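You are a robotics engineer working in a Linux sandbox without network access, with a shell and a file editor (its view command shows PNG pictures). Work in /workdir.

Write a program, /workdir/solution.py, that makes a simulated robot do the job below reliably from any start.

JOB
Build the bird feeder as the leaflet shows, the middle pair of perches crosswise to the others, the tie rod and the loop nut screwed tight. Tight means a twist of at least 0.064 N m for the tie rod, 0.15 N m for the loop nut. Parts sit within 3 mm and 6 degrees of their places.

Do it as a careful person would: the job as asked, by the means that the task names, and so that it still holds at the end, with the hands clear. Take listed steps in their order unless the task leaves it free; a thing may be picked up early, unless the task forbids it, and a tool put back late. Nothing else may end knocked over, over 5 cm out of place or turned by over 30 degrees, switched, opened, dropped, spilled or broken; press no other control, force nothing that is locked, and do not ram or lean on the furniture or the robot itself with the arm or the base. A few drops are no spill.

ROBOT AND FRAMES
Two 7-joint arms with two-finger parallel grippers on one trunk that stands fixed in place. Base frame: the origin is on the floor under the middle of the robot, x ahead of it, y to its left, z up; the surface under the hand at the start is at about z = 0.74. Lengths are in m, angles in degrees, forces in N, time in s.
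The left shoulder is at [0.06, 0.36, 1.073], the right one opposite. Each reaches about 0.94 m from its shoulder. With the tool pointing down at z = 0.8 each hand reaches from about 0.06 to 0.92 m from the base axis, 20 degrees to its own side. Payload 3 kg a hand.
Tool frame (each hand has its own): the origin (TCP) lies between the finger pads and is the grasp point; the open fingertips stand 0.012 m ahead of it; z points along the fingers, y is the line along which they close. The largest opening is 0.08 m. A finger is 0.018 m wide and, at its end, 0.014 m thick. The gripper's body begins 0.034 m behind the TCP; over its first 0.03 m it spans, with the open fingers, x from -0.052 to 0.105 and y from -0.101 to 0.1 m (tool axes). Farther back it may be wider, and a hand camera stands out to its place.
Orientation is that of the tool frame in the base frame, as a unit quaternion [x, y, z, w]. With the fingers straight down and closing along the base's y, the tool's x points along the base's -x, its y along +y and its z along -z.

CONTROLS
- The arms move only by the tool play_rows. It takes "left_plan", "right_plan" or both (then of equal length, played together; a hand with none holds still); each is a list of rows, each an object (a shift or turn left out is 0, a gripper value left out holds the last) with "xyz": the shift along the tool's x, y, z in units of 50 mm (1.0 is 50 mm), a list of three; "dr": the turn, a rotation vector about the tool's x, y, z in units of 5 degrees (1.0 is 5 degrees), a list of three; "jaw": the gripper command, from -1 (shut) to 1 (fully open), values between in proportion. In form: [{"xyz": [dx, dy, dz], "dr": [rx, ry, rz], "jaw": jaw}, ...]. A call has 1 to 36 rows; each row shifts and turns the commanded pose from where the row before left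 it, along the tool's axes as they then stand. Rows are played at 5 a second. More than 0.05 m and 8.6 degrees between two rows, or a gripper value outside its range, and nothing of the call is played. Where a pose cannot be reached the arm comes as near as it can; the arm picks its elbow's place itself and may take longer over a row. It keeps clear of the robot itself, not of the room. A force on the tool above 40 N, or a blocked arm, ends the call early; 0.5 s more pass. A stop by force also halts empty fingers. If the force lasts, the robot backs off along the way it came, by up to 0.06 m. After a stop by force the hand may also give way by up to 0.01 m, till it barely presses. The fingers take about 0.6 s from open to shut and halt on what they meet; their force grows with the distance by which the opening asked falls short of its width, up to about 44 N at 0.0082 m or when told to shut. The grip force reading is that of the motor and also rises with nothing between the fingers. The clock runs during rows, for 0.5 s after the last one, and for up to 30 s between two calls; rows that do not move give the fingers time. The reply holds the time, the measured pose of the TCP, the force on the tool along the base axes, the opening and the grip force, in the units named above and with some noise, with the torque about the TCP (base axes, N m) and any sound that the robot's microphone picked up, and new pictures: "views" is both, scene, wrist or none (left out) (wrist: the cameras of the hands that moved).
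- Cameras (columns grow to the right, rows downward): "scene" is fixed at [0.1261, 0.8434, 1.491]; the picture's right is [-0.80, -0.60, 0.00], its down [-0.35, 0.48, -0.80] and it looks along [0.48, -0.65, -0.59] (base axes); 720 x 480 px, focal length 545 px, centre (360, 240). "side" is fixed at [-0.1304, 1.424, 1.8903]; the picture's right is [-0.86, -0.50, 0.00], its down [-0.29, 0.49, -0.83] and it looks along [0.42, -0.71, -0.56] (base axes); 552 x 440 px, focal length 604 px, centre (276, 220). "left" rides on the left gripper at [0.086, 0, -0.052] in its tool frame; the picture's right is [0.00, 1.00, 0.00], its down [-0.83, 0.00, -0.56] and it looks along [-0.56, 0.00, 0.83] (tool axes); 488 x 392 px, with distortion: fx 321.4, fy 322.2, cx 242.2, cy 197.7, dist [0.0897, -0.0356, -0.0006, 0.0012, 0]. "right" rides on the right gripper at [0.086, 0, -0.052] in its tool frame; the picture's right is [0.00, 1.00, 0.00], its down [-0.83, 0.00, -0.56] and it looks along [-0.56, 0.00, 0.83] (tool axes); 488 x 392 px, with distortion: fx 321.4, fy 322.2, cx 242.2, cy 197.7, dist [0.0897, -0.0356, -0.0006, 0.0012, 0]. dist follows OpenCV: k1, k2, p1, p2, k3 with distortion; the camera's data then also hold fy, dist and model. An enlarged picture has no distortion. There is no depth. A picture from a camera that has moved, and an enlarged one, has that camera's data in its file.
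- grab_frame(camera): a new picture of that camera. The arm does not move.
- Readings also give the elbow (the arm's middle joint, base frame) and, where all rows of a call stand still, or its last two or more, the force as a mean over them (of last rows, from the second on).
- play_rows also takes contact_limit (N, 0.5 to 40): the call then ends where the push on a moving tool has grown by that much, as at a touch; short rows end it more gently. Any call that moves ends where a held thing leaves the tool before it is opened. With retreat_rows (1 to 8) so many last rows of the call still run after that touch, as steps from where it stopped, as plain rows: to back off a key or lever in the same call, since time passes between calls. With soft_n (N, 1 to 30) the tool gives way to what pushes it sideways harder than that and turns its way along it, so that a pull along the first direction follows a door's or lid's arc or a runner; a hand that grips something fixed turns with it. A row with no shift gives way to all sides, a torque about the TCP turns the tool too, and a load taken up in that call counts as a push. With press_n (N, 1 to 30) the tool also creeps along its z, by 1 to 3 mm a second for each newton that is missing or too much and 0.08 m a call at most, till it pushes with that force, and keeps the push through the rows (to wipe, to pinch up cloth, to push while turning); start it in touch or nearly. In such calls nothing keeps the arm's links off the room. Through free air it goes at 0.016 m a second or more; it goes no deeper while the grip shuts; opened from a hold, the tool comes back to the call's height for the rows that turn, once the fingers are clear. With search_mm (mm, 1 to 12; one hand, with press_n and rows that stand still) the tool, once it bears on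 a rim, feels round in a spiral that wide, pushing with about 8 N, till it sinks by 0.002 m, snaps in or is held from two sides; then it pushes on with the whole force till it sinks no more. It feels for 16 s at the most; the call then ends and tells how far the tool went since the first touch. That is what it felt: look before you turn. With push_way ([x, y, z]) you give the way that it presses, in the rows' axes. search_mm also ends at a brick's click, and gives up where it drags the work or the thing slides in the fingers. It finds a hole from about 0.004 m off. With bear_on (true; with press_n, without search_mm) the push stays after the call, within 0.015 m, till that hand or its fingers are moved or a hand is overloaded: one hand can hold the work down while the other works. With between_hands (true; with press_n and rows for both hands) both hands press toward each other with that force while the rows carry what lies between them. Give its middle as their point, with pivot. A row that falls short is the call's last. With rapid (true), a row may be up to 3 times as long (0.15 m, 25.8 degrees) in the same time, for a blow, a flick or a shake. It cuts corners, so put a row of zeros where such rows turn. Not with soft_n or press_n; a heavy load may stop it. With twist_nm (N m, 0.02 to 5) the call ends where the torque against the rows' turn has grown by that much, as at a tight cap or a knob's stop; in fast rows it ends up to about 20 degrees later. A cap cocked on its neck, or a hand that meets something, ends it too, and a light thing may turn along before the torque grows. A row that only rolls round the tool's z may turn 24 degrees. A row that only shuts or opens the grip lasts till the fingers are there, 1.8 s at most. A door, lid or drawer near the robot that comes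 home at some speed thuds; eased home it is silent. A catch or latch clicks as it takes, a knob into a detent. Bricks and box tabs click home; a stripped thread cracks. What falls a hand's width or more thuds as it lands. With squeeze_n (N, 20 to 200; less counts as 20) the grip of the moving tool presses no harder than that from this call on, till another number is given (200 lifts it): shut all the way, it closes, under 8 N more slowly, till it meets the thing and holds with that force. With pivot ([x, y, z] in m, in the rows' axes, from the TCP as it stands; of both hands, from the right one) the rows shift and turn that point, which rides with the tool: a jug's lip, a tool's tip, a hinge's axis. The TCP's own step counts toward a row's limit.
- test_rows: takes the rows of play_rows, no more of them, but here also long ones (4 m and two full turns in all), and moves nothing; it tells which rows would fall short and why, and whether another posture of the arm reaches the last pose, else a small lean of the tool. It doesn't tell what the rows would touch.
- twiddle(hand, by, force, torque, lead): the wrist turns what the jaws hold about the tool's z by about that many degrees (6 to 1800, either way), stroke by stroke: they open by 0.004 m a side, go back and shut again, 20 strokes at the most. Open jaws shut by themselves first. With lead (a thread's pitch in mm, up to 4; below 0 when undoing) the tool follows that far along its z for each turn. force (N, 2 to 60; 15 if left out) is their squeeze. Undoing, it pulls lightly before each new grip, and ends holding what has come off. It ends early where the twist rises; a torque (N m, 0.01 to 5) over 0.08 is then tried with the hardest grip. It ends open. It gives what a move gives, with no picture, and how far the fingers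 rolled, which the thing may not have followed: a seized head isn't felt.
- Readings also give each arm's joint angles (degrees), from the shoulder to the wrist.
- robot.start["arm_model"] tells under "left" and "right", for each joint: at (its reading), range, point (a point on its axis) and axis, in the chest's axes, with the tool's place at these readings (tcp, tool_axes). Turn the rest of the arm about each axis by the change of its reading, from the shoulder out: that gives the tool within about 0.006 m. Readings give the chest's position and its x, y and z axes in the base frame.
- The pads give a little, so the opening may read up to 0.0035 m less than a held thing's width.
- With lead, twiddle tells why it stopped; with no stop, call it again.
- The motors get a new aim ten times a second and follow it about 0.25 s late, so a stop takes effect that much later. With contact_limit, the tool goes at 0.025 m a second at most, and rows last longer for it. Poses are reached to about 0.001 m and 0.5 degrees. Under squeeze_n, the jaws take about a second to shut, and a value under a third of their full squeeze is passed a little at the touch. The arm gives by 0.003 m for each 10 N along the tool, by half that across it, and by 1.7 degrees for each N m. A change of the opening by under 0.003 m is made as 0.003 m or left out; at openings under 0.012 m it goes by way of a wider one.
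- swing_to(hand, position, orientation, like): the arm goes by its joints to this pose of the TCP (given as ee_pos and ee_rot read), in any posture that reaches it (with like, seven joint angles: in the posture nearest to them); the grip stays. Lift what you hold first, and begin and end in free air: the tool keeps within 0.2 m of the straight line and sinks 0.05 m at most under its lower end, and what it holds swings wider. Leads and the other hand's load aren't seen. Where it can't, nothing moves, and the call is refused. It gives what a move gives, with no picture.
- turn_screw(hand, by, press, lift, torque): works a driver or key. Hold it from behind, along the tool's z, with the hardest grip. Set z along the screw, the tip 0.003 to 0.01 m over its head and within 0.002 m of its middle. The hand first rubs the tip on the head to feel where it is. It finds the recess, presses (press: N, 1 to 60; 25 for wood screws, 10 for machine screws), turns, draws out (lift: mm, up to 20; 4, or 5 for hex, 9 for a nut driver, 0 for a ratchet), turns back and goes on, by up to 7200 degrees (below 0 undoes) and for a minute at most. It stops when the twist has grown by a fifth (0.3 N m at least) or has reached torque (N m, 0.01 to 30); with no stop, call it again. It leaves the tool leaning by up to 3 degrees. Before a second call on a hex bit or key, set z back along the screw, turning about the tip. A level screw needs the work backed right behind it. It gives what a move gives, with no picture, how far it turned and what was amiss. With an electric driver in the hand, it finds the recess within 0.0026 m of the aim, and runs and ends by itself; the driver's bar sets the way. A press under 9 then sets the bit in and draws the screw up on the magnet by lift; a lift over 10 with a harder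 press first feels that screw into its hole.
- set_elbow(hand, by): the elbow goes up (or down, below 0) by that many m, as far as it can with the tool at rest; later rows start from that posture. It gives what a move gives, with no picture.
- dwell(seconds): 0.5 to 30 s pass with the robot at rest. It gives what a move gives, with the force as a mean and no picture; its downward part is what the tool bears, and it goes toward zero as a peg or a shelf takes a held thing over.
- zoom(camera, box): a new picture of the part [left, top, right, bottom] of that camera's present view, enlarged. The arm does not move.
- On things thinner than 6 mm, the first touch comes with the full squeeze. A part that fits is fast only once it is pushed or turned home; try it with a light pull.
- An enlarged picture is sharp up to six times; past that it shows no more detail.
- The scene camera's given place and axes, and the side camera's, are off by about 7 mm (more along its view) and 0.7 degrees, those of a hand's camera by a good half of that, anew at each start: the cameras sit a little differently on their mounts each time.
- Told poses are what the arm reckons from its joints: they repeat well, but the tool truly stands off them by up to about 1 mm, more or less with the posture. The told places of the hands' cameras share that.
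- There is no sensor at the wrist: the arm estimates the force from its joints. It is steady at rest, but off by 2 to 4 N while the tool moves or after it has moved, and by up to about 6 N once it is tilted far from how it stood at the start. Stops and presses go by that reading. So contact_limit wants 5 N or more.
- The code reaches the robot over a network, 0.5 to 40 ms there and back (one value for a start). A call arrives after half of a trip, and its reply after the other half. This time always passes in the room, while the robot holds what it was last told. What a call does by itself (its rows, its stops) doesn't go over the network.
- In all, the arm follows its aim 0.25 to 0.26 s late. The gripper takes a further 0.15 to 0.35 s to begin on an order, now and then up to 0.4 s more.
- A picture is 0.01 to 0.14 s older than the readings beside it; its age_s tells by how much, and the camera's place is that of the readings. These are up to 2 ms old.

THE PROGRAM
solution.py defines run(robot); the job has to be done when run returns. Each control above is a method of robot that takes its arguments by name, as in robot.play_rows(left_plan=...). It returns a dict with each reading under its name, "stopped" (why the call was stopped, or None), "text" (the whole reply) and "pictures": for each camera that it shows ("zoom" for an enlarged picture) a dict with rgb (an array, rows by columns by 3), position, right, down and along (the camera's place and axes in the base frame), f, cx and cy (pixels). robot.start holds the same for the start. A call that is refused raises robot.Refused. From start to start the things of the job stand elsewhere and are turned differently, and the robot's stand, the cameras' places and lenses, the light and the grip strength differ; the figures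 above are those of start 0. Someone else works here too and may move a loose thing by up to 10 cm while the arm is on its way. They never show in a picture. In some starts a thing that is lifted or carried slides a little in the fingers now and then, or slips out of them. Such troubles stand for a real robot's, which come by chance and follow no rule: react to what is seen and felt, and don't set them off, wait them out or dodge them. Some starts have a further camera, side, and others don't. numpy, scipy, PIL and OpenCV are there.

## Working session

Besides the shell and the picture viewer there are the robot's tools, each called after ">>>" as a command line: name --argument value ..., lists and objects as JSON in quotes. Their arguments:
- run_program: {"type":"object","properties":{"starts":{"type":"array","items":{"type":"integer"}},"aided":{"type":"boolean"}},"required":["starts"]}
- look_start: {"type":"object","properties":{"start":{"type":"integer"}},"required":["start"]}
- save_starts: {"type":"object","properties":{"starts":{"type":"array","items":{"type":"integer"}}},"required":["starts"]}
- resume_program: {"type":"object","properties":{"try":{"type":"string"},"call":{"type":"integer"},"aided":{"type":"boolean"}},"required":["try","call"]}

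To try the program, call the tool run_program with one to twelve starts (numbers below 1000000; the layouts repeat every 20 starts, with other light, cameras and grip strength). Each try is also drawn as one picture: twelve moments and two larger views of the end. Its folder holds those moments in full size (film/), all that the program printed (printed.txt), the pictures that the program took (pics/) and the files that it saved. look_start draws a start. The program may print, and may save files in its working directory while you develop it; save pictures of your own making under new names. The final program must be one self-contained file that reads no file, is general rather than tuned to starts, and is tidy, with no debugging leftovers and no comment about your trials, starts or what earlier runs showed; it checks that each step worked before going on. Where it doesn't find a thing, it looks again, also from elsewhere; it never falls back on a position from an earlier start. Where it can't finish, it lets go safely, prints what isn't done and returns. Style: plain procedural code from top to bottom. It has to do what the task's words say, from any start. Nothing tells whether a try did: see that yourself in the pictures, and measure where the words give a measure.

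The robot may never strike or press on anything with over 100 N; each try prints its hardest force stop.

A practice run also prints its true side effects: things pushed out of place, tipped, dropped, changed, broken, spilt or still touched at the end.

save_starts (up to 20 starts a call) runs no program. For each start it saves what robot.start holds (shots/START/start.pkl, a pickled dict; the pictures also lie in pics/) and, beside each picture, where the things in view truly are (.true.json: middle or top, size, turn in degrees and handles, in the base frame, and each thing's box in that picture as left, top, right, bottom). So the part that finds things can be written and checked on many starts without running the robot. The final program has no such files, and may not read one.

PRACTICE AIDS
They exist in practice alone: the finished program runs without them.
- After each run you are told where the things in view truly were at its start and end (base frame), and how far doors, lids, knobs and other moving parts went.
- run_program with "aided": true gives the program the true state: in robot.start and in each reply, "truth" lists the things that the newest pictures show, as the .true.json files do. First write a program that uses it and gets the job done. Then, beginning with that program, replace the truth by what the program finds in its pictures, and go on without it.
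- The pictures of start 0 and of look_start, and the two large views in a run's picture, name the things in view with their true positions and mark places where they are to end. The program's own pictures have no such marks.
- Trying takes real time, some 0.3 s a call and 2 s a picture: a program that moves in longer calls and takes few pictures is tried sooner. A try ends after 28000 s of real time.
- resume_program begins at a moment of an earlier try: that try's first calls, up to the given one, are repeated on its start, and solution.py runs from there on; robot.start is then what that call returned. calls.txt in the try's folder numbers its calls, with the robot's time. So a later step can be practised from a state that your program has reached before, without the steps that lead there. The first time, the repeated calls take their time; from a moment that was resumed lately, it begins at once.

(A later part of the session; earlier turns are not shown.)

```bash
cd /workdir && cat src/10_geometry.py src/20_shapes.py src/30_parts.py src/40_hand.py
```

```text
"""Builds the bird feeder: finds the parts with the hand cameras, plans each grasp, fits and checks each part."""
import cv2
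import numpy as np
from scipy.sparse.csgraph import dijkstra
from scipy.spatial import Delaunay, cKDTree
from scipy.spatial.transform import Rotation

MM = 0.001
UP = np.array([0.0, 0.0, 1.0])
HANDS = ("left", "right")
STATE = {}


# ---------------------------------------------------------------- poses (4 x 4 matrices)

def pose(position=(0, 0, 0), rotation=None):
    matrix = np.eye(4)
    matrix[:3, 3] = position
    if rotation is not None:
        matrix[:3, :3] = rotation
    return matrix


def turn(axis, degrees):
    return pose(rotation=Rotation.from_euler(axis, degrees, degrees=True).as_matrix())


def shift(x=0.0, y=0.0, z=0.0):
    return pose((x, y, z))


def inverse(matrix):
    return pose(-matrix[:3, :3].T @ matrix[:3, 3], matrix[:3, :3].T)


def apply(matrix, points):
    return np.asarray(points) @ matrix[:3, :3].T + matrix[:3, 3]


def twist(vector):
    """The pose given by a shift and a rotation vector."""
    return pose(vector[:3], Rotation.from_rotvec(vector[3:]).as_matrix())


def rotation_vector(rotation):
    return Rotation.from_matrix(rotation).as_rotvec()


def difference(a, b):
    """Distance and angle (degrees) between two poses."""
    return (np.linalg.norm(a[:3, 3] - b[:3, 3]),
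            np.degrees(np.linalg.norm(rotation_vector(a[:3, :3].T @ b[:3, :3]))))


def between(a, b, share):
    rotation = a[:3, :3] @ Rotation.from_rotvec(share * rotation_vector(a[:3, :3].T @ b[:3, :3])).as_matrix()
    return pose(a[:3, 3] + share * (b[:3, 3] - a[:3, 3]), rotation)


def heading(matrix):
    return np.degrees(np.arctan2(matrix[1, 0], matrix[0, 0]))


def lean_of(matrix):
    return np.degrees(np.arccos(np.clip(matrix[2, 2], -1, 1)))


def unit(vectors):
    return vectors / np.maximum(np.linalg.norm(vectors, axis=-1, keepdims=True), 1e-12)


def tool(yaw, tilt=0.0):
    """A tool that points down, leaning back by tilt from the way yaw, with its camera on the low side."""
    return turn("z", yaw) @ turn("y", 180 - tilt)


# ---------------------------------------------------------------- shapes (sizes in mm)

def loft(sides, profile, place=None, stretch=1.0):
    """A grid of corners: the profile (half width, height) swept round z, square for 4 sides."""
    angles = (np.arange(sides + 1) + 0.5) * 2 * np.pi / sides
    scale = np.sqrt(2) if sides == 4 else 1.0
    grid = np.array([[(r * scale * np.cos(a) * stretch, r * scale * np.sin(a), z) for a in angles]
                     for r, z in profile]) * MM
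    return grid if place is None else apply(place, grid)


def box(x, y, z):
    half = (y[1] - y[0]) / 2
    return loft(4, [(0, z[0]), (half, z[0]), (half, z[1]), (0, z[1])],
                shift(np.mean(x) * MM, np.mean(y) * MM), (x[1] - x[0]) / 2 / half)


def make_shape(grids):
    """Triangles, edges (with the normals of their two faces) and surface points of some lofts."""
    triangles, ends, normals, cloud = [], [], [], []
    for grid in grids:
        a, b, c, d = grid[:-1, :-1], grid[:-1, 1:], grid[1:, 1:], grid[1:, :-1]
        face = unit(np.cross(c - a, d - b))
        triangles += [np.stack(corners, -2).reshape(-1, 3, 3) for corners in ((a, b, c), (a, c, d))]
        rings = slice(None) if np.allclose(grid[0], grid[-1]) else slice(1, None)
        ends += [np.stack([a, d], -2).reshape(-1, 2, 3), np.stack([a, b], -2)[rings].reshape(-1, 2, 3)]
        normals += [np.stack([face, np.roll(face, 1, 1)], -2).reshape(-1, 2, 3),
                    np.stack([face, np.roll(face, 1, 0)], -2)[rings].reshape(-1, 2, 3)]
        for p, q, r, s in zip(*(corner.reshape(-1, 3) for corner in (a, b, c, d))):
            u = np.linspace(0, 1, 2 + int(max(np.linalg.norm(q - p), np.linalg.norm(r - s)) / 0.004))[:, None, None]
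            v = np.linspace(0, 1, 2 + int(np.linalg.norm(s - p) / 0.004))[None, :, None]
            cloud.append(((p + u * (q - p)) * (1 - v) + (s + u * (r - s)) * v).reshape(-1, 3))
    triangles, ends, normals, cloud = map(np.concatenate, (triangles, ends, normals, cloud))
    area = np.linalg.norm(np.cross(triangles[:, 1] - triangles[:, 0], triangles[:, 2] - triangles[:, 0]), axis=1)
    corners = np.concatenate([grid.reshape(-1, 3) for grid in grids])
    middle = (corners.min(0) + corners.max(0)) / 2
    cloud = cloud[np.unique(np.round(cloud / 0.004), axis=0, return_index=True)[1]]
    return {"triangles": triangles[area > 1e-10], "ends": ends, "normals": normals, "corners": corners,
            "crease": np.sum(normals[:, 0] * normals[:, 1], 1) < 0.85, "cloud": cloud, "middle": middle,
            "radius": np.linalg.norm(corners - middle, axis=1).max()}


# ---------------------------------------------------------------- the parts (sizes in mm, z up as they are built in)

TABLE = 0.74
ROD_TOP = 0.300     # heights over the table in the finished feeder
ROD_FOOT = 0.012


def socket(outer, inner, bottom, top, chamfer):
    return [(inner, bottom), (outer, bottom), (outer, top), (inner + chamfer, top), (inner, top - chamfer),
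            (inner, bottom)]


LEANING = turn("y", 28)
WIRE = [(12.5 + 2.8 * np.cos(a), 2.8 * np.sin(a)) for a in np.linspace(0, 2 * np.pi, 13)]
SHAPES = {kind: make_shape(lofts) for kind, lofts in {
    "dish": [loft(48, [(0, 0), (71, 0), (80.1, 16.3), (77, 16.3), (68, 5.2), (30, 5.2)]),
             loft(4, [(29, 5.2), (29, 15), (25.2, 15), (25.2, 19.3), (24.5, 20), (5, 20), (4, 19), (4, 10), (0, 10)])],
    "rod": [loft(24, [(0, 0), (4, 0), (4, 8), (5.96, 8), (5.96, 271.9), (3.94, 271.9), (3.94, 287.5), (0, 287.5)])],
    "cone": [loft(32, [(6.7, 0), (20.2, 0), (20.2, 2), (10.05, 18), (10.05, 28), (6.7, 28), (6.7, 0)])],
    "block": [loft(4, [(26.5, 0), (29, 0), (29, 38), (26.5, 38), (25.4, 37.1), (25.4, 33), (22, 33), (22, 5),
                       (25.4, 5), (25.4, 0.9), (26.5, 0)])]
             + [loft(4, socket(9, 4.4, 0, 12, 1), shift(side * 38 * MM)) for side in (1, -1)],
    "perch": [loft(4, [(0, -11), (4, -11), (4, 0), (6.55, 0), (6.55, 9.6), (0, 9.6)]),
              loft(20, [(3.92, 6.5), (3.92, 45.9), (4.7, 46.6), (4.92, 47.3), (4.92, 50.3), (4.8, 50.9), (4.5, 51.4),
                        (4, 51.7), (3.4, 51.8), (0, 51.8)], shift(z=4.6 * MM) @ turn("y", 90))],
    "tube": [loft(4, [(22, 0), (24.2, 0), (25, 0.8), (25, 49.2), (24.2, 50), (22, 50), (22, 0)])],
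    "roof": [loft(4, [(0, 5), (55, 5), (55, 7), (11, 26), (0, 26)]), loft(4, socket(29, 25.6, 0, 5, 0.01)),
             loft(24, [(10.5, 26), (10.5, 40), (6.3, 40), (6.3, 26)])],
    "nut": [loft(24, [(0, 12), (4, 12), (4, 0.8), (4.8, 0), (11, 0), (11, 16), (8, 18.5), (0, 18.5)]),
            loft(24, WIRE, shift(z=30.5 * MM) @ turn("x", 90))],
    "rack": [box((-22, 248), (-20, 40), (0, 22)), loft(4, [(15, 22), (15, 60), (7, 60), (7, 30)])]
            + [loft(4, [(6, 22.1), (5, 22.1), (5, 12)], shift((48 + 36 * k) * MM)) for k in range(6)],
    "leaflet": [apply(LEANING, box((0, 2), (-210, 210), (5, 302)))],
}.items()}
NUMBERS = {"dish": 1, "rod": 1, "cone": 1, "block": 3, "perch": 6, "tube": 3, "roof": 1, "nut": 1}
COLOURS = {"dish": "green", "block": "green", "cone": "gold", "perch": "gold", "nut": "gold", "roof": "orange",
           "tube": "pale", "rod": "pale"}


THREADS = {"rod": 8 * MM, "nut": 11 * MM}     # how far each is screwed
PITCH = 1.25 * MM


def quarters(count):
    return [turn("z", 360 * k / count) for k in range(count)]


# The turns that leave a part as it was.
SYMMETRIES = {"dish": quarters(4), "rod": quarters(12), "cone": quarters(24), "block": quarters(2),
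              "perch": quarters(1), "roof": quarters(4), "nut": quarters(2),
              "tube": quarters(4) + [shift(z=0.05) @ turn("x", 180) @ q for q in quarters(4)]}


def rests(kind, *turns):
    return [shift(z=TABLE - apply(way, SHAPES[kind]["corners"])[:, 2].min()) @ way for way in turns]


# The ways in which a part can lie on the table; the first is the right way up.
RESTS = {"dish": rests("dish", np.eye(4)),
         "rod": rests("rod", turn("y", 90)),
         "cone": rests("cone", np.eye(4), turn("y", 180), turn("y", 112)),
         "block": rests("block", np.eye(4), turn("x", 180), turn("x", 90)),
         "perch": rests("perch", turn("y", 13), turn("x", 180), turn("y", 2) @ turn("x", 90),
                        turn("y", 2) @ turn("x", -90)),
         "tube": rests("tube", np.eye(4), turn("x", 90)),
         "roof": rests("roof", np.eye(4), turn("x", 143)),
         "nut": rests("nut", np.eye(4), turn("x", 105))}
# A perch's bar may also lie on an edge, of the rack or the dish.
ASKEW = {"perch": [shift(z=TABLE + 22 * MM) @ turn("y", 2), *rests("perch", turn("y", -15))]}


def grip(place, width, spare=14):
    """The tool's pose in a part's frame, the part's width between the pads, and the opening that clears it."""
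    return {"pose": place, "width": width * MM, "opening": min(width + spare, 79) * MM}


def pinch(point, frame, width, backs, tilts=range(-180, 180, 15)):
    """Grips from all round one line of closing (the frame's y), with the pads drawn back from it by backs."""
    return [grip(shift(*np.multiply(point, MM)) @ frame @ tool(yaw, tilt) @ shift(z=-back * MM), width)
            for yaw in (0, 180) for tilt in tilts for back in backs]


# Grips with which a part can be built in: the tie rod then passes beside the hand.
FITTING = {
    "rod": [grip(shift(z=260 * MM) @ tool(0), 12, 24)],
    "cone": [grip(shift(7 * MM, 0, 33.5 * MM) @ tool(0, -65), 20, 16)],
    "block": [grip(turn("z", yaw) @ shift(-26 * MM, 0, 28 * MM) @ tool(0, 37), 58) for yaw in (0, 90)],
    "perch": [grip(shift(6.5 * MM, 0, 15 * MM) @ tool(180, 21), 13, 9),
              grip(shift(9 * MM, 0, 15.5 * MM) @ tool(0, -58), 13, 7)],
    "tube": [grip(shift(-22 * MM, 0, 37 * MM) @ tool(0, 40), 50)],
    "roof": [grip(shift(z=39.5 * MM) @ tool(yaw), 21, 16) for yaw in (0, 45)],
    "nut": [grip(shift(z=32 * MM) @ tool(0), 5.6, 34)],
}
# Grips that only serve to move a part or to hand it over.
CARRYING = {
    "dish": [grip(shift(z=18 * MM) @ tool(0), 50, 24)],
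    "rod": [g for z in (144, 110) for g in pinch((0, 0, z), np.eye(4), 12, (4, 8), (-90, -60, 60, 90))],
    "cone": pinch((0, 0, 23), np.eye(4), 20, (3, 8)) + pinch((0, 0, 2), np.eye(4), 40, (2, 7)),
    "block": [g for x in (-15, 0, 15) for g in pinch((x, 0, 19), np.eye(4), 58, (10,), range(0, 360, 30))]
             + pinch((0, 0, 25), turn("z", 90), 58, (4,), range(-60, 61, 30)),
    "perch": pinch((0, 0, 5), np.eye(4), 13, (8,)) + pinch((34, 0, 5), np.eye(4), 7.6, (8.5,))
             + pinch((34, 0, 5), turn("x", 90), 7.6, (8.5,)),
    "tube": [g for x in (0, 14) for g in pinch((x, 0, 25), np.eye(4), 50, (20,), range(-90, 91, 15))],
    "roof": pinch((0, 0, 33), np.eye(4), 21, (2, 7)) + pinch((0, 0, 2.5), np.eye(4), 58, (10,)),
    "nut": [g for yaw in (0, 90) for g in pinch((0, 0, 8), turn("z", yaw), 22, (3, 6))],
}


# ---------------------------------------------------------------- the hand's own shape (tool frame)

CAMERA = shift(0.086, 0, -0.052) @ turn("y", -34) @ turn("z", 90)


def block_of(x, y, z, frame=np.eye(4)):
    """A box as the pose of its middle and its half sizes."""
    limits = np.array([x, y, z]) * MM
    return frame @ shift(*limits.mean(1)), np.ptp(limits, axis=1) / 2


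def hand_boxes(opening):
    """The boxes that hold the hand; the first six are the fingers."""
    half = opening / 2 / MM
    fingers = [block_of((-width, width), (side * half, side * (half + thickness)), z) for side in (1, -1)
               for width, thickness, z in ((7.5, 14, (-8, 9.5)), (8, 20, (-17, -8)), (10, 26, (-34, -17)))]
    return fingers + [block_of((-21, 21), (-101, 101), (-100, -34)),
                      block_of((-52, -20), (-20, 20), (-80, -45)),
                      block_of((20, 80), (-8, 8), (-100, -62)),
                      block_of((-44, 44), (-44, 44), (-150, -100)),
                      block_of((0, 85), (-85, 85), (-152, -112)),
                      block_of((-13, 13), (-12.5, 12.5), (-27, -4), CAMERA)]


def box_triangles(boxes):
    return np.concatenate([apply(place, UNIT_BOX * half) for place, half in boxes])


def box_points(boxes):
    """Points on the faces of some boxes."""
    points = []
    for place, half in boxes:
        grid = np.stack(np.meshgrid(*(np.linspace(-1, 1, 2 + int(size / 0.004)) for size in half)), -1).reshape(-1, 3)
        points.append(apply(place, grid[np.abs(grid).max(1) == 1] * half))
    return np.concatenate(points)


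def part_box(kind, place):
    corners = SHAPES[kind]["corners"]
    return place @ shift(*SHAPES[kind]["middle"]), np.ptp(corners, axis=0) / 2


UNIT_BOX = make_shape([box((-1, 1), (-1, 1), (-1, 1))])["triangles"] / MM
```

```bash
cd /workdir && cat src/42_arms.py src/45_moves.py
```

```text
# ---------------------------------------------------------------- the arms' kinematics and their room to move

FAR = 0.025         # clearances are counted up to this
RANDOM = np.random.default_rng(0)
BALL = unit(RANDOM.normal(size=(70, 3)))


def set_up_arms(start):
    chest = pose(start["chest position"], Rotation.from_matrix(np.array(start["chest axes"]).T).as_matrix())
    for hand in HANDS:
        model = start["arm_model"][hand]
        limits = np.radians(model["range"]) + np.radians([5, -5])
        limits[5, 0] = max(limits[5, 0], 0.0)
        STATE["arm", hand] = {
            "at": np.radians(model["at"]), "limits": limits, "points": apply(chest, model["point"]),
            "axes": unit(np.array(model["axis"]) @ chest[:3, :3].T),
            "tool": chest @ pose(model["tcp"], Rotation.from_matrix(np.array(model["tool_axes"]).T).as_matrix())}


def chain(hand, postures):
    """For each posture the tool's pose, and each joint's axis and a point on it."""
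    arm = STATE["arm", hand]
    frames = np.tile(np.eye(4), (len(postures), 1, 1))
    axes, points = np.zeros((2, len(postures), 7, 3))
    for k, (axis, point) in enumerate(zip(arm["axes"], arm["points"])):
        axes[:, k], points[:, k] = frames[:, :3, :3] @ axis, frames[:, :3, :3] @ point + frames[:, :3, 3]
        angle, cross = (postures[:, k] - arm["at"][k])[:, None, None], np.cross(np.eye(3), axis)
        step = np.tile(np.eye(4), (len(postures), 1, 1))
        step[:, :3, :3] += np.sin(angle) * cross + (1 - np.cos(angle)) * (cross @ cross)
        step[:, :3, 3] = point - step[:, :3, :3] @ point
        frames = frames @ step
    return frames @ arm["tool"], axes, points


def strain(hand, postures):
    """How near each joint is to the ends of its range, from -1 to 1."""
    limits = STATE["arm", hand]["limits"]
    return (postures - limits.mean(1)) / (np.ptp(limits, axis=1) / 2)


def awkwardness(hand, postures):
    relative = strain(hand, postures)
    return np.sum(relative ** 6, -1) + 0.6 * relative[..., 2] ** 2 + 0.6 * relative[..., 0] ** 2


def solve(hand, targets, seeds, easing=0):
    """Postures near the seeds that reach the targets, eased away from the joints' ends, and which of them do."""
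    postures, limits = np.array(seeds), STATE["arm", hand]["limits"]
    for count in range(easing + 14):
        tools, axes, points = chain(hand, postures)
        error = np.hstack([targets[:, :3, 3] - tools[:, :3, 3],
                           0.3 * rotation_vector(targets[:, :3, :3] @ tools[:, :3, :3].transpose(0, 2, 1))])
        reached = np.abs(error).max(1) < 2e-4
        if count >= easing and reached.all():
            break
        motion = np.concatenate([np.cross(axes, tools[:, None, :3, 3] - points), 0.3 * axes], 2)
        relative = strain(hand, postures)
        pull = -(0.5 * relative ** 5 + [0.1, 0, 0.1, 0, 0.03, 0, 0] * relative) * (count < easing)
        free = motion * np.where(np.abs(relative) > 0.999, 0.1, 1.0)[..., None]
        wanted = error - np.einsum("nji,nj->ni", motion, pull)
        step = pull + (free @ np.linalg.solve(motion.transpose(0, 2, 1) @ free + 1e-4 * np.eye(6), wanted[..., None]))[..., 0]
        step *= np.minimum(1, 0.5 / np.maximum(np.abs(step).max(1, keepdims=True), 1e-9))
        postures = np.clip(postures + step, *limits.T)
    return postures, reached


def arm_balls(hand, postures):
    """The middles and radii of balls that hold the arm's links."""
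    tools, axes, points = chain(hand, postures)
    wrist, across, flange = points[:, 4], axes[:, 5], -tools[:, :3, 2]
    forearm = axes[:, 4] * np.sign(np.sum(axes[:, 4] * (points[:, 3] - wrist), 1, keepdims=True))
    middles = [(points[:, 1] + points[:, 2]) / 2, points[:, 2], points[:, 3], points[:, 6] + 0.06 * flange,
               points[:, 6] + 0.12 * flange, wrist + 0.06 * across, wrist - 0.06 * across,
               wrist + 0.11 * forearm + 0.05 * across, wrist + 0.11 * forearm - 0.05 * across,
               *(wrist + length * forearm for length in (0, 0.2, 0.28, 0.36))]
    return np.stack(middles, 1), np.array([0.08, 0.08, 0.08, 0.05, 0.05] + [0.06] * 5 + [0.07] * 3)


def cloud_of(things):
    return np.concatenate([np.zeros((1, 3))] + [apply(t["pose"], SHAPES[t["kind"]]["cloud"]) for t in things])


def arm_cloud(hand, posture, opening):
    middles, radii = arm_balls(hand, posture[None])
    return np.concatenate([(middles[0, :, None] + radii[:, None, None] * BALL).reshape(-1, 3),
                           apply(chain(hand, posture[None])[0][0], box_points(hand_boxes(opening)))])


def surroundings(*without, extra=None):
    """A search tree of the points on all the things but these and the held ones."""
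    things = [t for t in STATE["things"] if not t.get("hand") and not any(t is other for other in without)]
    return cKDTree(cloud_of(things) if extra is None else np.concatenate([cloud_of(things), extra]))


def hand_room(tools, boxes, tree, floor=None):
    """For each pose of the tool, how far its boxes stay from the table, the wall and the tree's points."""
    room = np.full(len(tools), FAR)
    for place, half in boxes:
        frames = tools @ place
        extent = np.abs(frames[:, :3, :3]) @ half
        room = np.minimum.reduce([room, frames[:, 2, 3] - extent[:, 2] - (floor or STATE["floor"]),
                                  STATE["wall"] - frames[:, 0, 3] - extent[:, 0]])
    for place, half in boxes:
        frames, reach = tools @ place, np.linalg.norm(half) + FAR
        near = (room > 0) & np.isfinite(tree.query(frames[:, :3, 3], distance_upper_bound=reach)[0])
        for k in np.flatnonzero(near):
            points = tree.data[tree.query_ball_point(frames[k, :3, 3], reach + 1e-6, return_sorted=False)]
            outside = np.maximum(np.abs((points - frames[k, :3, 3]) @ frames[k, :3, :3]) - half, 0)
            room[k] = min(room[k], np.sqrt(np.einsum("ij,ij->i", outside, outside).min()))
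    return room


def arm_room(hand, postures, tree):
    """For each posture, how far the arm's links stay from the table, the wall, the trunk and the tree's points."""
    middles, radii = arm_balls(hand, postures)
    trunk = np.linalg.norm(np.maximum(np.abs(middles[..., :2]) - (0.11, 0.17), 0), axis=-1)
    nearest = tree.query(middles, distance_upper_bound=radii.max() + FAR)[0]
    room = np.minimum.reduce([nearest, trunk, middles[..., 2] - min(STATE["floor"], 0.95), STATE["wall"] - middles[..., 0]]) - radii
    return np.minimum(room.min(1), FAR)


def reach_paths(hand, paths, tree):
    """For each path of tool poses the arm's best first posture for going along it, and a cost (inf: no way)."""
    paths = np.array(paths)
    arm = STATE["arm", hand]
    seeds = np.radians([(0, 0, 0, 110, 0, 80, -45), (0, 0, 0, 110, 0, 80, 70), (0, 0, 0, 110, 0, 80, -160),
                        (0, 10, 50, 110, -70, 80, -45), (0, 10, -50, 110, 70, 80, -45),
                        (0, 10, 40, 110, 90, 70, -120), (0, 10, -40, 110, -90, 70, 30)])
    targets = np.repeat(paths, len(seeds), axis=0)
    postures = np.tile(seeds, (len(paths), 1))
    wrist = targets[:, -1, :3, 3] - 0.2 * targets[:, -1, :3, 2] - arm["points"][0]
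    postures[:, 0] = arm["axes"][0, 2] * np.arctan2(wrist[:, 1], wrist[:, 0]) - 0.7 * postures[:, 2]
    costs = np.where(np.linalg.norm(wrist, axis=1) < 0.82, 0.0, np.inf)
    for k in reversed(range(paths.shape[1])):
        live = np.flatnonzero(np.isfinite(costs))
        if len(live):
            postures[live], reached = solve(hand, targets[live, k], postures[live], 26 * (k == paths.shape[1] - 1))
            room = arm_room(hand, postures[live], tree)
            cost = awkwardness(hand, postures[live]) + (1 - room / FAR)
            costs[live] = np.maximum(costs[live], np.where(reached & (room > 0), cost, np.inf))
    best = np.arange(len(paths)) * len(seeds) + costs.reshape(len(paths), -1).argmin(1)
    return postures[best], costs[best]


def workable(hand, paths, boxes, tree, margin=0.003, most=60):
    """The paths along which the hand keeps a margin and the arm can go, as (cost, number, first posture)."""
    paths = np.array(paths)
    room = np.full(len(paths), FAR)
    for k in reversed(range(paths.shape[1])):
        live = room >= margin
        room[live] = np.minimum(room[live], hand_room(paths[live, k], boxes, tree))
    numbers = np.flatnonzero(room >= margin)
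    if len(numbers) > most:
        numbers = numbers[np.linspace(0, len(numbers) - 1, most).astype(int)]
    if not len(numbers):
        return []
    postures, costs = reach_paths(hand, paths[numbers], tree)
    costs += 0.004 / (room[numbers] + 0.001)
    return [(costs[k], numbers[k], postures[k]) for k in np.argsort(costs) if np.isfinite(costs[k])]


def swing_is_clear(hand, first, last, boxes, tree):
    """Whether the straight way by the joints keeps clear, or at least as clear as its ends are."""
    shares = np.linspace(0, 1, 6 + int(np.abs(last - first).max() / 0.035))
    postures = first + shares[:, None] * (last - first)
    tools = chain(hand, postures)[0]
    line = tools[0, :3, 3] + shares[:, None] * (tools[-1, :3, 3] - tools[0, :3, 3])
    if (np.linalg.norm(tools[:, :3, 3] - line, axis=1).max() > 0.17
            or tools[:, 2, 3].min() < tools[[0, -1], 2, 3].min() - 0.04):
        return False
    gone = np.cumsum(np.r_[0, np.linalg.norm(np.diff(tools[:, :3, 3], axis=0), axis=1)])
    for measure, wanted in ((lambda: arm_room(hand, postures, tree), 0.01), (lambda: hand_room(tools, boxes, tree), 0.02)):
        room = measure()
        least = np.minimum(room[0] + 0.15 * gone, room[-1] + 0.15 * (gone[-1] - gone)) - 0.001
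        if np.any(room < np.minimum(least, wanted)):
            return False
    return True


def find_route(hand, first, last, boxes, tree):
    """The postures of a clear route of few swings from one posture to another, or None."""
    if swing_is_clear(hand, first, last, boxes, tree):
        return [last]
    nodes, verdicts = [first, last], {(0, 1): False}
    for count in (0, 10, 20, 30, 40, 40):
        ends = np.array([first, last, (first + last) / 2])
        tools = chain(hand, ends)[0]
        home = unit((STATE["arm", hand]["points"][0] - tools[:, :3, 3]) * (1, 1, 0))
        picks = [(k, rise * UP + back * home[k]) for k in range(3)
                 for rise, back in ((0.08, 0), (0.2, 0), (0.33, 0), (0.1, 0.12), (0.28, 0.12))]
        if count:
            picks = [(k % 3, RANDOM.uniform((-0.2, -0.2, 0), (0.1, 0.2, 0.4))) for k in range(count)]
        postures, reached = solve(hand, np.array([shift(*offset) @ tools[k] for k, offset in picks]),
                                  [ends[k] for k, _ in picks], 5)
        if count:
            postures, reached = np.vstack([postures, STATE["home", hand]]), np.append(reached, True)
        reached &= (arm_room(hand, postures, tree) > 0.01) & (hand_room(chain(hand, postures)[0], boxes, tree) > 0.015)
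        nodes += list(postures[reached])
        lengths = np.abs(np.array(nodes)[:, None] - np.array(nodes)).max(2) + 0.8
        for _ in range(60 + 4 * count):
            for pair, clear in verdicts.items():
                if not clear:
                    lengths[pair] = lengths[pair[::-1]] = 0
            before = dijkstra(lengths, indices=1, return_predecessors=True)[1]
            if before[0] < 0:
                break
            route = [0]
            while route[-1] != 1:
                route.append(before[route[-1]])
            for a, b in zip(route, route[1:]):
                pair = (min(a, b), max(a, b))
                if pair not in verdicts:
                    verdicts[pair] = swing_is_clear(hand, nodes[a], nodes[b], boxes, tree)
                if not verdicts[pair]:
                    break
            else:
                return [nodes[k] for k in route[1:]]
    return None


# ---------------------------------------------------------------- moving the robot

class Hitch(Exception):
    """A step didn't work; the step is tried again from a new look."""


def other(hand):
    return HANDS[hand == "left"]


def tool_pose(hand):
    return pose(STATE["now"][hand + "_ee_pos"], Rotation.from_quat(STATE["now"][hand + "_ee_rot"]).as_matrix())


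def posture(hand):
    return np.radians(STATE["now"][hand + "_joint angles"])


def gap(hand):
    return STATE["now"][hand + "_finger_gap"]


def held_by(hand):
    return next((thing for thing in STATE["things"] if thing.get("hand") == hand), None)


def note(reply):
    """Keeps a reply's readings, and the places of the things in the hands."""
    STATE["now"] = reply
    for thing in filter(None, map(held_by, HANDS)):
        thing["pose"] = tool_pose(thing["hand"]) @ thing["hold"]
    return reply


def play(robot, hand, rows, **options):
    try:
        return note(robot.play_rows(**{hand + "_plan": rows}, **options))
    except robot.Refused as refusal:
        raise Hitch(f"a move was refused: {refusal}")


def check_grip(hand):
    """Raises a hitch if the thing that the hand held has left it."""
    thing = held_by(hand)
    if thing and gap(hand) < max(0.5 * thing["width"] - 0.001, thing["width"] - 0.012):
        forget(thing)
        STATE["astray"] = True
        raise Hitch(f"the {thing['kind']} has slipped out of the fingers")


def set_opening(robot, hand, opening):
    if abs(gap(hand) - opening) > 0.002:
        play(robot, hand, [{"jaw": float(opening / 0.04 - 1)}])


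def shut(robot, hand, squeeze):
    play(robot, hand, [{"jaw": -1.0}], squeeze_n=squeeze)


def glide(robot, hand, target, pace=0.02, **options):
    """Moves the tool straight to a pose, by pace (m) a row; tells whether it got there."""
    start = tool_pose(hand)
    distance, angle = difference(start, target)
    count = int(max(distance / pace, angle / min(7.0, 500 * pace))) + 1
    poses = [between(start, target, k / count) for k in range(count + 1)]
    steps = [inverse(a) @ b for a, b in zip(poses, poses[1:])]
    rows = [{"xyz": (step[:3, 3] / 0.05).tolist(), "dr": (np.degrees(rotation_vector(step[:3, :3])) / 5).tolist()}
            for step in steps]
    for first in range(0, count, 36):
        reply = play(robot, hand, rows[first:first + 36], **options)
        check_grip(hand)
        if reply["stopped"]:
            return False
    distance, angle = difference(tool_pose(hand), target)
    return distance < 0.004 and angle < 2.5


def feel_to(robot, hand, target, pace=0.004, limit=9.0):
    """Glides slowly, and stops at a touch; the force is only an estimate, so the touch has to repeat."""
    last = None
    for _ in range(5):
        if glide(robot, hand, target, pace, contact_limit=limit):
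            return True
        if last is not None and difference(last, tool_pose(hand))[0] < 0.0012:
            break
        last = tool_pose(hand)
    return False


def settle(robot, hand, target, within=0.00025):
    """Takes up what is left of the way to a pose."""
    for _ in range(3):
        distance, angle = difference(tool_pose(hand), target)
        if distance < within and angle < 1000 * within:
            break
        glide(robot, hand, target, 0.004)


def swing(robot, hand, joints, target):
    try:
        reply = note(robot.swing_to(hand=hand, position=target[:3, 3].tolist(), like=np.degrees(joints).tolist(),
                                    orientation=Rotation.from_matrix(target[:3, :3]).as_quat().tolist()))
    except robot.Refused as refusal:
        raise Hitch(f"a swing was refused: {refusal}")
    check_grip(hand)
    if difference(tool_pose(hand), target)[0] > 0.01:
        raise Hitch(f"a swing fell short: {reply['stopped']}")


def swing_there(robot, hand, goal):
    thing = held_by(hand)
    boxes = hand_boxes(gap(hand)) + ([part_box(thing["kind"], thing["hold"])] if thing else [])
    extra = [arm_cloud(other(hand), posture(other(hand)), gap(other(hand))), cloud_of(filter(None, [held_by(other(hand))]))]
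    route = find_route(hand, posture(hand), goal, boxes, surroundings(extra=np.concatenate(extra)))
    if route is None:
        raise Hitch(f"the {hand} arm finds no clear way")
    for stop in route:
        swing(robot, hand, stop, chain(hand, stop[None])[0][0])


def park(robot, hand):
    if np.abs(posture(hand) - STATE["home", hand]).max() > 0.1:
        swing_there(robot, hand, STATE["home", hand])


def travel(robot, hand, goal):
    """Takes an arm to a posture, with the other arm parked."""
    park(robot, other(hand))
    swing_there(robot, hand, goal)


def detour(hand, goal):
    """A cost for the way from the present posture."""
    return 0.15 * np.abs(goal - posture(hand)).max()
```

```bash
cd /workdir && cat src/50_edges.py src/60_look.py
```

```text
# ---------------------------------------------------------------- fitting shapes to the edges in a picture

NOTHING = np.zeros((0, 3, 3))


def project(view, points):
    """Pixels and depths of points of the base frame."""
    local = (np.asarray(points) - view["pose"][:3, 3]) @ view["pose"][:3, :3]
    depth = np.maximum(local[..., 2], 0.005)
    return view["f"] * local[..., :2] / depth[..., None] + view["centre"], depth


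def point_at(view, pixel, height):
    """Where the ray through a pixel meets a level plane."""
    ray = view["pose"][:3, :3] @ np.append((np.asarray(pixel) - view["centre"]) / view["f"], 1.0)
    return view["pose"][:3, 3] + ray * (height - view["pose"][2, 3]) / min(ray[2], -0.05)


def inside(view, pixels, margin=0):
    return np.all((pixels >= margin) & (pixels <= view["size"] - 1 - margin), axis=-1)


def hidden(view, points, triangles):
    """Which points lie behind one of the triangles."""
    pixels, depth = project(view, points)
    corner, corner_depth = project(view, triangles)
    side, other = corner[:, 1] - corner[:, 0], corner[:, 2] - corner[:, 0]
    area = side[:, 0] * other[:, 1] - side[:, 1] * other[:, 0]
    keep = ((area < -1e-6) & np.all(corner.max(1) >= pixels.min(0), 1) & np.all(corner.min(1) <= pixels.max(0), 1)
            & (corner_depth.min(1) > 0.005))
    corner, near, side, other, area = corner[keep], 1 / corner_depth[keep], side[keep], other[keep], area[keep]
    x, y = pixels[:, :1] - corner[:, 0, 0], pixels[:, 1:] - corner[:, 0, 1]
    u, v = (x * other[:, 1] - y * other[:, 0]) / area, (y * side[:, 0] - x * side[:, 1]) / area
    nearness = near[:, 0] + u * (near[:, 1] - near[:, 0]) + v * (near[:, 2] - near[:, 0])
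    return np.any((u >= 0) & (v >= 0) & (u + v <= 1) & (nearness * (depth[:, None] - 0.0008) > 1), axis=1)


def edge_samples(view, shape, place, others=NOTHING, count=350):
    """Points along the edges of a shape that the view shows, and the edges' directions, in the shape's frame."""
    eye = apply(inverse(place), view["pose"][:3, 3])
    facing = np.sum(shape["normals"] * unit(eye - shape["ends"].mean(1))[:, None], 2)
    outline = facing[:, 0] * facing[:, 1] < 0
    ends = shape["ends"][outline | (shape["crease"] & (facing.min(1) > 0.1))]
    seen = project(view, apply(place, ends))[0]
    length = np.minimum(np.linalg.norm(seen[:, 1] - seen[:, 0], axis=1), 600) + 1e-9
    total = np.cumsum(length)
    along = np.arange(0.5, min(2 * count, total[-1])) / min(2 * count, total[-1]) * total[-1]
    index = np.minimum(np.searchsorted(total, along), len(ends) - 1)
    direction = ends[index, 1] - ends[index, 0]
    points, direction = ends[index, 1] - direction * ((total[index] - along) / length[index])[:, None], unit(direction)
    keep = inside(view, project(view, apply(place, points))[0], 3)
    if keep.any():
        triangles = np.concatenate([apply(place, shape["triangles"]), view["screens"], others])
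        keep[keep] = ~hidden(view, apply(place, points[keep]), triangles)
    return points[keep], direction[keep]


def edge_normals(view, place, points, directions):
    pixels = project(view, apply(place, points))[0]
    along = unit(project(view, apply(place, points + directions * 1e-4))[0] - pixels)
    return pixels, along[:, ::-1] * [1, -1]


def edge_strength(view, pixels, normals):
    """How clearly (0 to 1) the picture has an edge with these normals at these pixels."""
    if "slopes" not in view:
        image = cv2.GaussianBlur(np.sqrt(view["rgb"].astype(np.float32) + 10) * 22, (0, 0), 1.0)
        slopes = [cv2.Sobel(image, cv2.CV_32F, *order, ksize=3) / 8 for order in ((1, 0), (0, 1))]
        view["slopes"] = slopes
        view["grain"] = max(0.25, float(np.median(np.linalg.norm(slopes[0], axis=2))))
    x, y = pixels[..., 0].astype(np.float32), pixels[..., 1].astype(np.float32)
    dx, dy = (cv2.remap(slope, x, y, cv2.INTER_LINEAR) for slope in view["slopes"])
    nx, ny = normals[:, 0, None, None], normals[:, 1, None, None]
    across = np.linalg.norm(dx * nx + dy * ny, axis=-1) - 0.7 * np.linalg.norm(dx * ny - dy * nx, axis=-1)
    across = np.maximum(across - view["grain"], 0)
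    return across / (across + 3 * view["grain"] + 1.5)


def match_edges(view, pixels, normals, reach):
    """For each point the offset along its normal to the likeliest edge within reach, and that edge's strength."""
    steps = np.arange(-int(2 * reach) - 4, int(2 * reach) + 5) * 0.5
    strength = edge_strength(view, pixels[:, None] + normals[:, None] * steps[:, None], normals)
    before, here, after = strength[:, :-2], strength[:, 1:-1], strength[:, 2:]
    merit = here * ((here > before) & (here >= after)) * np.exp(-(steps[1:-1] / reach) ** 2)
    best = (np.arange(len(pixels)), merit.argmax(1))
    fine = 0.25 * (after[best] - before[best]) / np.maximum(2 * here[best] - before[best] - after[best], 1e-6)
    return steps[1:-1][best[1]] + np.clip(fine, -0.25, 0.25), here[best] * (merit[best] > 0)


def edge_slopes(view, place, points, normals):
    """How far (pixels) each edge moves with a shift and a turn (base axes, about the place's origin)."""
    world = apply(place, points)
    local = (world - view["pose"][:3, 3]) @ view["pose"][:3, :3]
    slope = np.column_stack([normals, -np.sum(normals * local[:, :2], 1) / local[:, 2]]) * view["f"] / local[:, 2:]
    slope = slope @ view["pose"][:3, :3].T
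    return np.hstack([slope, np.cross(world - place[:3, 3], slope)])


def rough_offsets(view, pixels, normals, slopes, reach):
    """Offsets that lay the points best on edges: a slide within reach, and the two likeliest changes of outline."""
    pitch = max(1.5, reach / 11)
    steps = np.arange(-round(reach / pitch), round(reach / pitch) + 1) * pitch
    slides = np.stack(np.meshgrid(steps, steps), -1).reshape(-1, 2)
    slopes = slopes - normals @ np.linalg.lstsq(normals, slopes, rcond=None)[0]
    modes, sizes = np.linalg.svd(slopes, full_matrices=False)[:2]
    counts = np.minimum((sizes[:2] / np.sqrt(len(pixels)) * 0.8).astype(int), (5, 3))
    every, best = slice(None, None, 1 + len(pixels) // 130), (-1.0, None)
    for steps in np.ndindex(*(2 * counts + 1)):
        amounts = (steps - counts) * 1.7 / (counts + 0.5)
        offsets = modes[:, :2] @ (sizes[:2] * amounts)
        score = edge_strength(view, (pixels + normals * offsets[:, None])[every, None] + slides, normals[every]).mean(0)
        score *= 1 - 0.15 * np.sum(slides ** 2, 1) / reach ** 2 - 0.03 * amounts @ amounts
        if score.max() > best[0]:
            best = (score.max(), offsets + normals @ slides[score.argmax()])
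    return best[1]


def edge_equations(view, place, points, directions, reach):
    """Weighted equations for the shift and turn that lay each point on the likeliest edge within reach."""
    pixels, normals = edge_normals(view, place, points, directions)
    offsets, strength = match_edges(view, pixels, normals, reach)
    scale = np.sqrt(strength / (1 + (offsets / (0.4 * reach)) ** 2) * 40 / max(len(points), 150)) / max(0.3 * reach, 0.5)
    return edge_slopes(view, place, points, normals) * scale[:, None], offsets * scale


def rough_equations(view, place, points, directions, basis, search):
    pixels, normals = edge_normals(view, place, points, directions)
    slopes = edge_slopes(view, place, points, normals)
    reach = max(search * view["f"] / project(view, apply(place, points))[1].mean(), 2.0)
    scale = 5 / np.sqrt(max(len(points), 150))
    return slopes * scale, rough_offsets(view, pixels, normals, slopes @ basis, reach) * scale


def fit_edges(views, shape, guess, spread, search, axes=np.eye(3), others=NOTHING):
    """The pose near the guess whose edges the views show, and the share of the edges that were found.

    spread: how far the guess may be off along (m) and about (degrees) the base's axes, or the given ones.
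    search: how far (m) from the guess the edges are looked for. others: triangles that may hide edges.
    """
    basis = np.kron(np.eye(2), axes) * np.r_[spread[:3], np.radians(spread[3:])]
    amounts, place, found = np.zeros(6), guess, 0.0
    for stage in (None, 5.0, 3.5, 2.5, 1.8):
        samples = [(view, *edge_samples(view, shape, place, others)) for view in views]
        samples = [sample for sample in samples if len(sample[1]) >= 12]
        if not samples:
            return guess, 0.0
        for _ in range(3 if stage else 1):
            equations = [edge_equations(view, place, *edges, stage) if stage
                         else rough_equations(view, place, *edges, basis, search) for view, *edges in samples]
            matrix, offsets = np.vstack([e[0] for e in equations]) @ basis, np.concatenate([e[1] for e in equations])
            amounts = amounts + np.linalg.solve(matrix.T @ matrix + np.eye(6), matrix.T @ offsets - amounts)
            change = basis @ amounts
            place = pose(guess[:3, 3] + change[:3], twist(change)[:3, :3] @ guess[:3, :3])
    matches = [match_edges(view, *edge_normals(view, place, points, directions), 1.5)
               for view, points, directions in samples]
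    found = np.mean(np.concatenate([(np.abs(offset) < 1.2) & (strength > 0.2) for offset, strength in matches]))
    return place, float(found)


# ---------------------------------------------------------------- looking with the hand cameras

SEEN = 0.33         # the share of a thing's edges that a picture has to show


def view_from(hand, place):
    """What a hand's camera takes in with the tool at a pose, without a picture."""
    focal, centre, size = STATE["lens", hand]
    fingers = [(frame, half + (2 * MM, 0, 3 * MM)) for frame, half in hand_boxes(gap(hand))[:6]]
    return {"pose": place @ CAMERA @ STATE["mount", hand], "f": focal, "centre": centre, "size": size, "hand": hand,
            "screens": apply(place, box_triangles(fingers))}


def photograph(robot, hand, points=None):
    """A view without distortion from a hand's camera: of all that it sees, or enlarged round some points."""
    view = view_from(hand, tool_pose(hand))
    size = view["size"]
    middle, half = size / 2, size / 2
    if points is not None:
        pixels = project(view, points)[0]
        low, high = np.clip(pixels.min(0), 0, size), np.clip(pixels.max(0), 0, size)
        half = size / 2 * np.clip(np.max((high - low + 24) / size) * 1.15, 0.22, 1.0)
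        middle = np.clip((low + high) / 2, half, size - half)
    picture = robot.zoom(camera=hand, box=np.r_[middle - half, middle + half].tolist())["pictures"]["zoom"]
    axes = Rotation.from_matrix(np.array([picture["right"], picture["down"], picture["along"]]).T).as_matrix()
    told = pose(picture["position"], axes)
    view.update(rgb=picture["rgb"], f=picture["f"], centre=np.array([picture["cx"], picture["cy"]]) - 0.5,
                size=np.array(picture["rgb"].shape[1::-1]), told=told, pose=told @ STATE["mount", hand])
    return view


def corners_of(things):
    return np.concatenate([apply(thing["pose"], SHAPES[thing["kind"]]["corners"]) for thing in things])


def joined(things, frame):
    """The shapes of some things as one, in a frame."""
    parts = [(SHAPES[thing["kind"]], inverse(frame) @ thing["pose"]) for thing in things]
    return {"triangles": np.concatenate([apply(place, shape["triangles"]) for shape, place in parts]),
            "ends": np.concatenate([apply(place, shape["ends"]) for shape, place in parts]),
            "normals": np.concatenate([shape["normals"] @ place[:3, :3].T for shape, place in parts]),
            "crease": np.concatenate([shape["crease"] for shape, _ in parts])}


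def measure(views, things, frame, spread, search):
    """The motion that takes some things, as one, to where the views show them, and the share of edges found.

    spread: how far (mm, degrees) they may be off along and about the frame's axes. search: in mm.
    """
    others = triangles_of(t for t in STATE["things"] if not any(t is thing for thing in things))
    place, share = fit_edges(views, joined(things, frame), frame, np.multiply(spread, [MM] * 3 + [1] * 3), search * MM,
                             frame[:3, :3], others)
    return place @ inverse(frame), share


def move_things(things, motion):
    for thing in things:
        thing["pose"] = motion @ thing["pose"]


def free_hands(point):
    """The empty hands, the one nearer to a point first."""
    return [hand for hand in (HANDS if point[1] > 0 else HANDS[::-1]) if not held_by(hand)]


def look_at(robot, hands, point, distances, tilts, yaws=range(0, 360, 30), away_from=()):
    """Brings a camera to face a point with nothing high in between, unlike some earlier views; gives its hand."""
    tools = [shift(*point) @ place @ shift(*-(CAMERA @ (0, 0, distance, 1))[:3])
             for distance in distances for tilt in tilts for place in (tool(yaw, tilt) for yaw in yaws)]
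    tree = surroundings()
    choices = []
    for hand in hands:
        for cost, number, goal in workable(hand, [[place] for place in tools], hand_boxes(gap(hand)), tree, 0.02):
            eye = (tools[number] @ CAMERA)[:3, 3]
            sight = np.linspace(point + 0.07 * unit(eye - point), eye, 20)
            cost += 2 * (tree.query(sight)[0].min() < 0.02)
            cost += sum(4 * (unit(eye - point) @ unit(view["pose"][:3, 3] - point) > 0.88) for view in away_from)
            choices.append((0.5 * cost + 2 * detour(hand, goal) + 0.6 * hands.index(hand), hand, goal))
    for _, hand, goal in sorted(choices, key=lambda choice: choice[0])[:4]:
        try:
            travel(robot, hand, goal)
            return hand
        except Hitch as hitch:
            print("Looking from elsewhere:", hitch)
    raise Hitch("no camera can be brought to look there")


def sweep(robot, offset=(0.0, 0.0)):
    """Wide views of the whole table."""
    views = []
    for hand in free_hands((0, 1)):
        side = 1 if hand == "left" else -1
        set_opening(robot, hand, 0.079)
        for x, y in ((0.68, 0.14), (0.68, 0.42), (0.38, 0.46), (0.38, 0.14)):
            try:
                look_at(robot, [hand], np.array([x + offset[0], side * (y + offset[1]), TABLE]), (0.5,), (-28, -14),
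                        range(0, 360, 45))
                views.append(photograph(robot, hand))
            except Hitch as hitch:
                print("A view is left out:", hitch)
    return views


def calibrate(hand, views, dish):
    """Finds how the camera sits on its mount, and where the dish is, from views of the dish; tells if they agree."""
    prior = np.diag(1 / np.r_[0.003, 0.003, 0.007, np.radians([0.3] * 3), 0.02, 0.02, 0.0005, np.radians([0.05, 0.05, 5])])
    amounts, guess = np.zeros(12), dish["pose"]
    for size in (0.008, 0.002):
        rows, values = [prior], [-prior @ amounts]
        for view in views:
            place, share = fit_edges([view], SHAPES["dish"], dish["pose"], (size, size, 1.3 * size, 1, 1, 3), 1.7 * size)
            if share < 0.5:
                continue
            matrix = edge_equations(view, place, *edge_samples(view, SHAPES["dish"], place), 1.8)[0]
            spread = np.linalg.inv(matrix.T @ matrix + np.eye(6)) + np.diag(np.r_[[0.0004] * 3, [0.002] * 3] ** 2)
            weights = np.linalg.cholesky(np.linalg.inv(spread)).T
            axes, lever = view["pose"][:3, :3], np.cross(np.eye(3), place[:3, 3] - view["pose"][:3, 3])
            rows.append(weights @ np.block([[-axes, lever @ axes, np.eye(3), np.zeros((3, 3))],
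                                            [np.zeros((3, 3)), -axes, np.zeros((3, 3)), np.eye(3)]]))
            values.append(weights @ np.r_[place[:3, 3] - dish["pose"][:3, 3],
                                          rotation_vector(place[:3, :3] @ dish["pose"][:3, :3].T)])
        matrix, offsets = np.vstack(rows), np.concatenate(values)
        change = np.linalg.lstsq(matrix, offsets, rcond=None)[0]
        amounts = amounts + change
        STATE["mount", hand] = twist(amounts[:6])
        dish["pose"] = pose(guess[:3, 3] + amounts[6:9], twist(amounts[6:])[:3, :3] @ guess[:3, :3])
        for view in views:
            view["pose"] = view["told"] @ STATE["mount", hand]
    return len(rows) > 3 and np.abs(matrix @ change - offsets).max() < 6


def level(place):
    """The pose of a thing that stands upright on the table."""
    return shift(*place[:2, 3], TABLE) @ turn("z", heading(place))


def calibrate_on_dish(robot, hand):
    for _ in range(3):
        dish = find(robot, "dish")[0]
        STATE["mount", hand], dish["pose"], views = np.eye(4), level(dish["pose"]), []
        for yaw, tilt, distance in ((0, -30, 0.33), (90, -5, 0.19), (180, -34, 0.2), (270, -5, 0.19), (0, 10, 0.17)):
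            try:
                look_at(robot, [hand], dish["pose"][:3, 3] + 0.02 * UP, (distance, distance + 0.06), (tilt, tilt - 15),
                        (yaw - 30, yaw, yaw + 30))
                views.append(photograph(robot, hand, corners_of([dish])))
            except Hitch as hitch:
                print("A view is left out:", hitch)
        if calibrate(hand, views, dish):
            dish["pose"] = level(dish["pose"])
            return
        STATE["mount", hand] = np.eye(4)
        forget(dish)
    raise Hitch(f"the {hand} camera's views of the dish don't agree")


def find(robot, kind):
    """The loose things of a kind; if none is known, the table is searched, from other places each time."""
    for offset in ((0.0, 0.0), (-0.08, 0.1), (0.08, -0.1), None):
        things = [thing for thing in things_of(kind) if not thing.get("built")]
        if things:
            return things
        if offset:
            for view in sweep(robot, offset):
                update_things(view)
    raise Hitch(f"no {kind} is to be seen")


def look_closely(robot, thing):
    """Looks anew, from near by, at what lies where a loose thing was seen."""
    middle = middle_of(thing["kind"], thing["pose"])
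    distance = 0.19 + 1.2 * SHAPES[thing["kind"]]["radius"]
    hand = look_at(robot, free_hands(middle), middle, (distance, distance + 0.05), (-20, -5),
                   away_from=STATE["misleading"][-2:])
    set_opening(robot, hand, 0.079)
    view = photograph(robot, hand)
    for near in loose_things():
        if np.linalg.norm(middle_of(near["kind"], near["pose"]) - middle) < 0.025:
            forget(near)
    update_things(view)
    nearby = [near for near in loose_things() if np.linalg.norm(middle_of(near["kind"], near["pose"]) - middle) < 0.06]
    for near in nearby:
        near["views"] = [view]
    if not any(near["kind"] == thing["kind"] for near in nearby):
        update_things(photograph(robot, look_at(robot, [hand], middle, (0.42, 0.48), (-25, -10), away_from=[view])))


def survey(robot):
    """Finds the leaflet, the rack and the parts, from high over them all, and calibrates the cameras."""
    views = []
    for offset in ((0.0, 0.0), (0.07, -0.08), (-0.07, 0.08)):
        views += sweep(robot, offset)
        if not things_of("leaflet"):
            find_leaflet(views)
        if not things_of("rack"):
            find_rack(views)
        if things_of("leaflet") and things_of("rack"):
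            break
    for view in views:
        update_things(view)
    STATE["floor"] = TABLE + 0.055
    for hand in HANDS[::-1]:
        calibrate_on_dish(robot, hand)
    max(things_of("dish"), key=lambda dish: dish["score"])["built"] = True
    for view in views:
        view["pose"] = view["told"] @ STATE["mount", view["hand"]]
    for rack in things_of("rack"):
        rack["pose"] = level(fit_edges(views, SHAPES["rack"], rack["pose"], (0.01, 0.01, 0.001, 0.2, 0.2, 3), 0.012)[0])
        things_of("rod")[0]["pose"] = rack["pose"] @ shift(z=0.004)
    for thing in loose_things():
        forget(thing)
    for view in views:
        update_things(view)
    STATE["floor"] = TABLE + 0.0015
    STATE["area"] = Delaunay([thing["pose"][:2, 3] for thing in STATE["things"] if thing["kind"] != "leaflet"])


def begin(robot):
    STATE.clear()
    STATE.update(things=[], misleading=[], troubles=[], astray=False, now=robot.start, floor=TABLE + ROD_TOP + 0.02, wall=1.0)
    set_up_arms(robot.start)
    for hand, side in (("left", 1), ("right", -1)):
        picture = robot.start["pictures"][hand]
        STATE["lens", hand] = picture["f"], np.array([picture["cx"], picture["cy"]]), np.array(picture["rgb"].shape[1::-1])
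        STATE["mount", hand] = np.eye(4)
        STATE["home", hand] = reach_paths(hand, [[shift(0.33, 0.58 * side, 1.17) @ tool(0)]], surroundings())[0][0]
```

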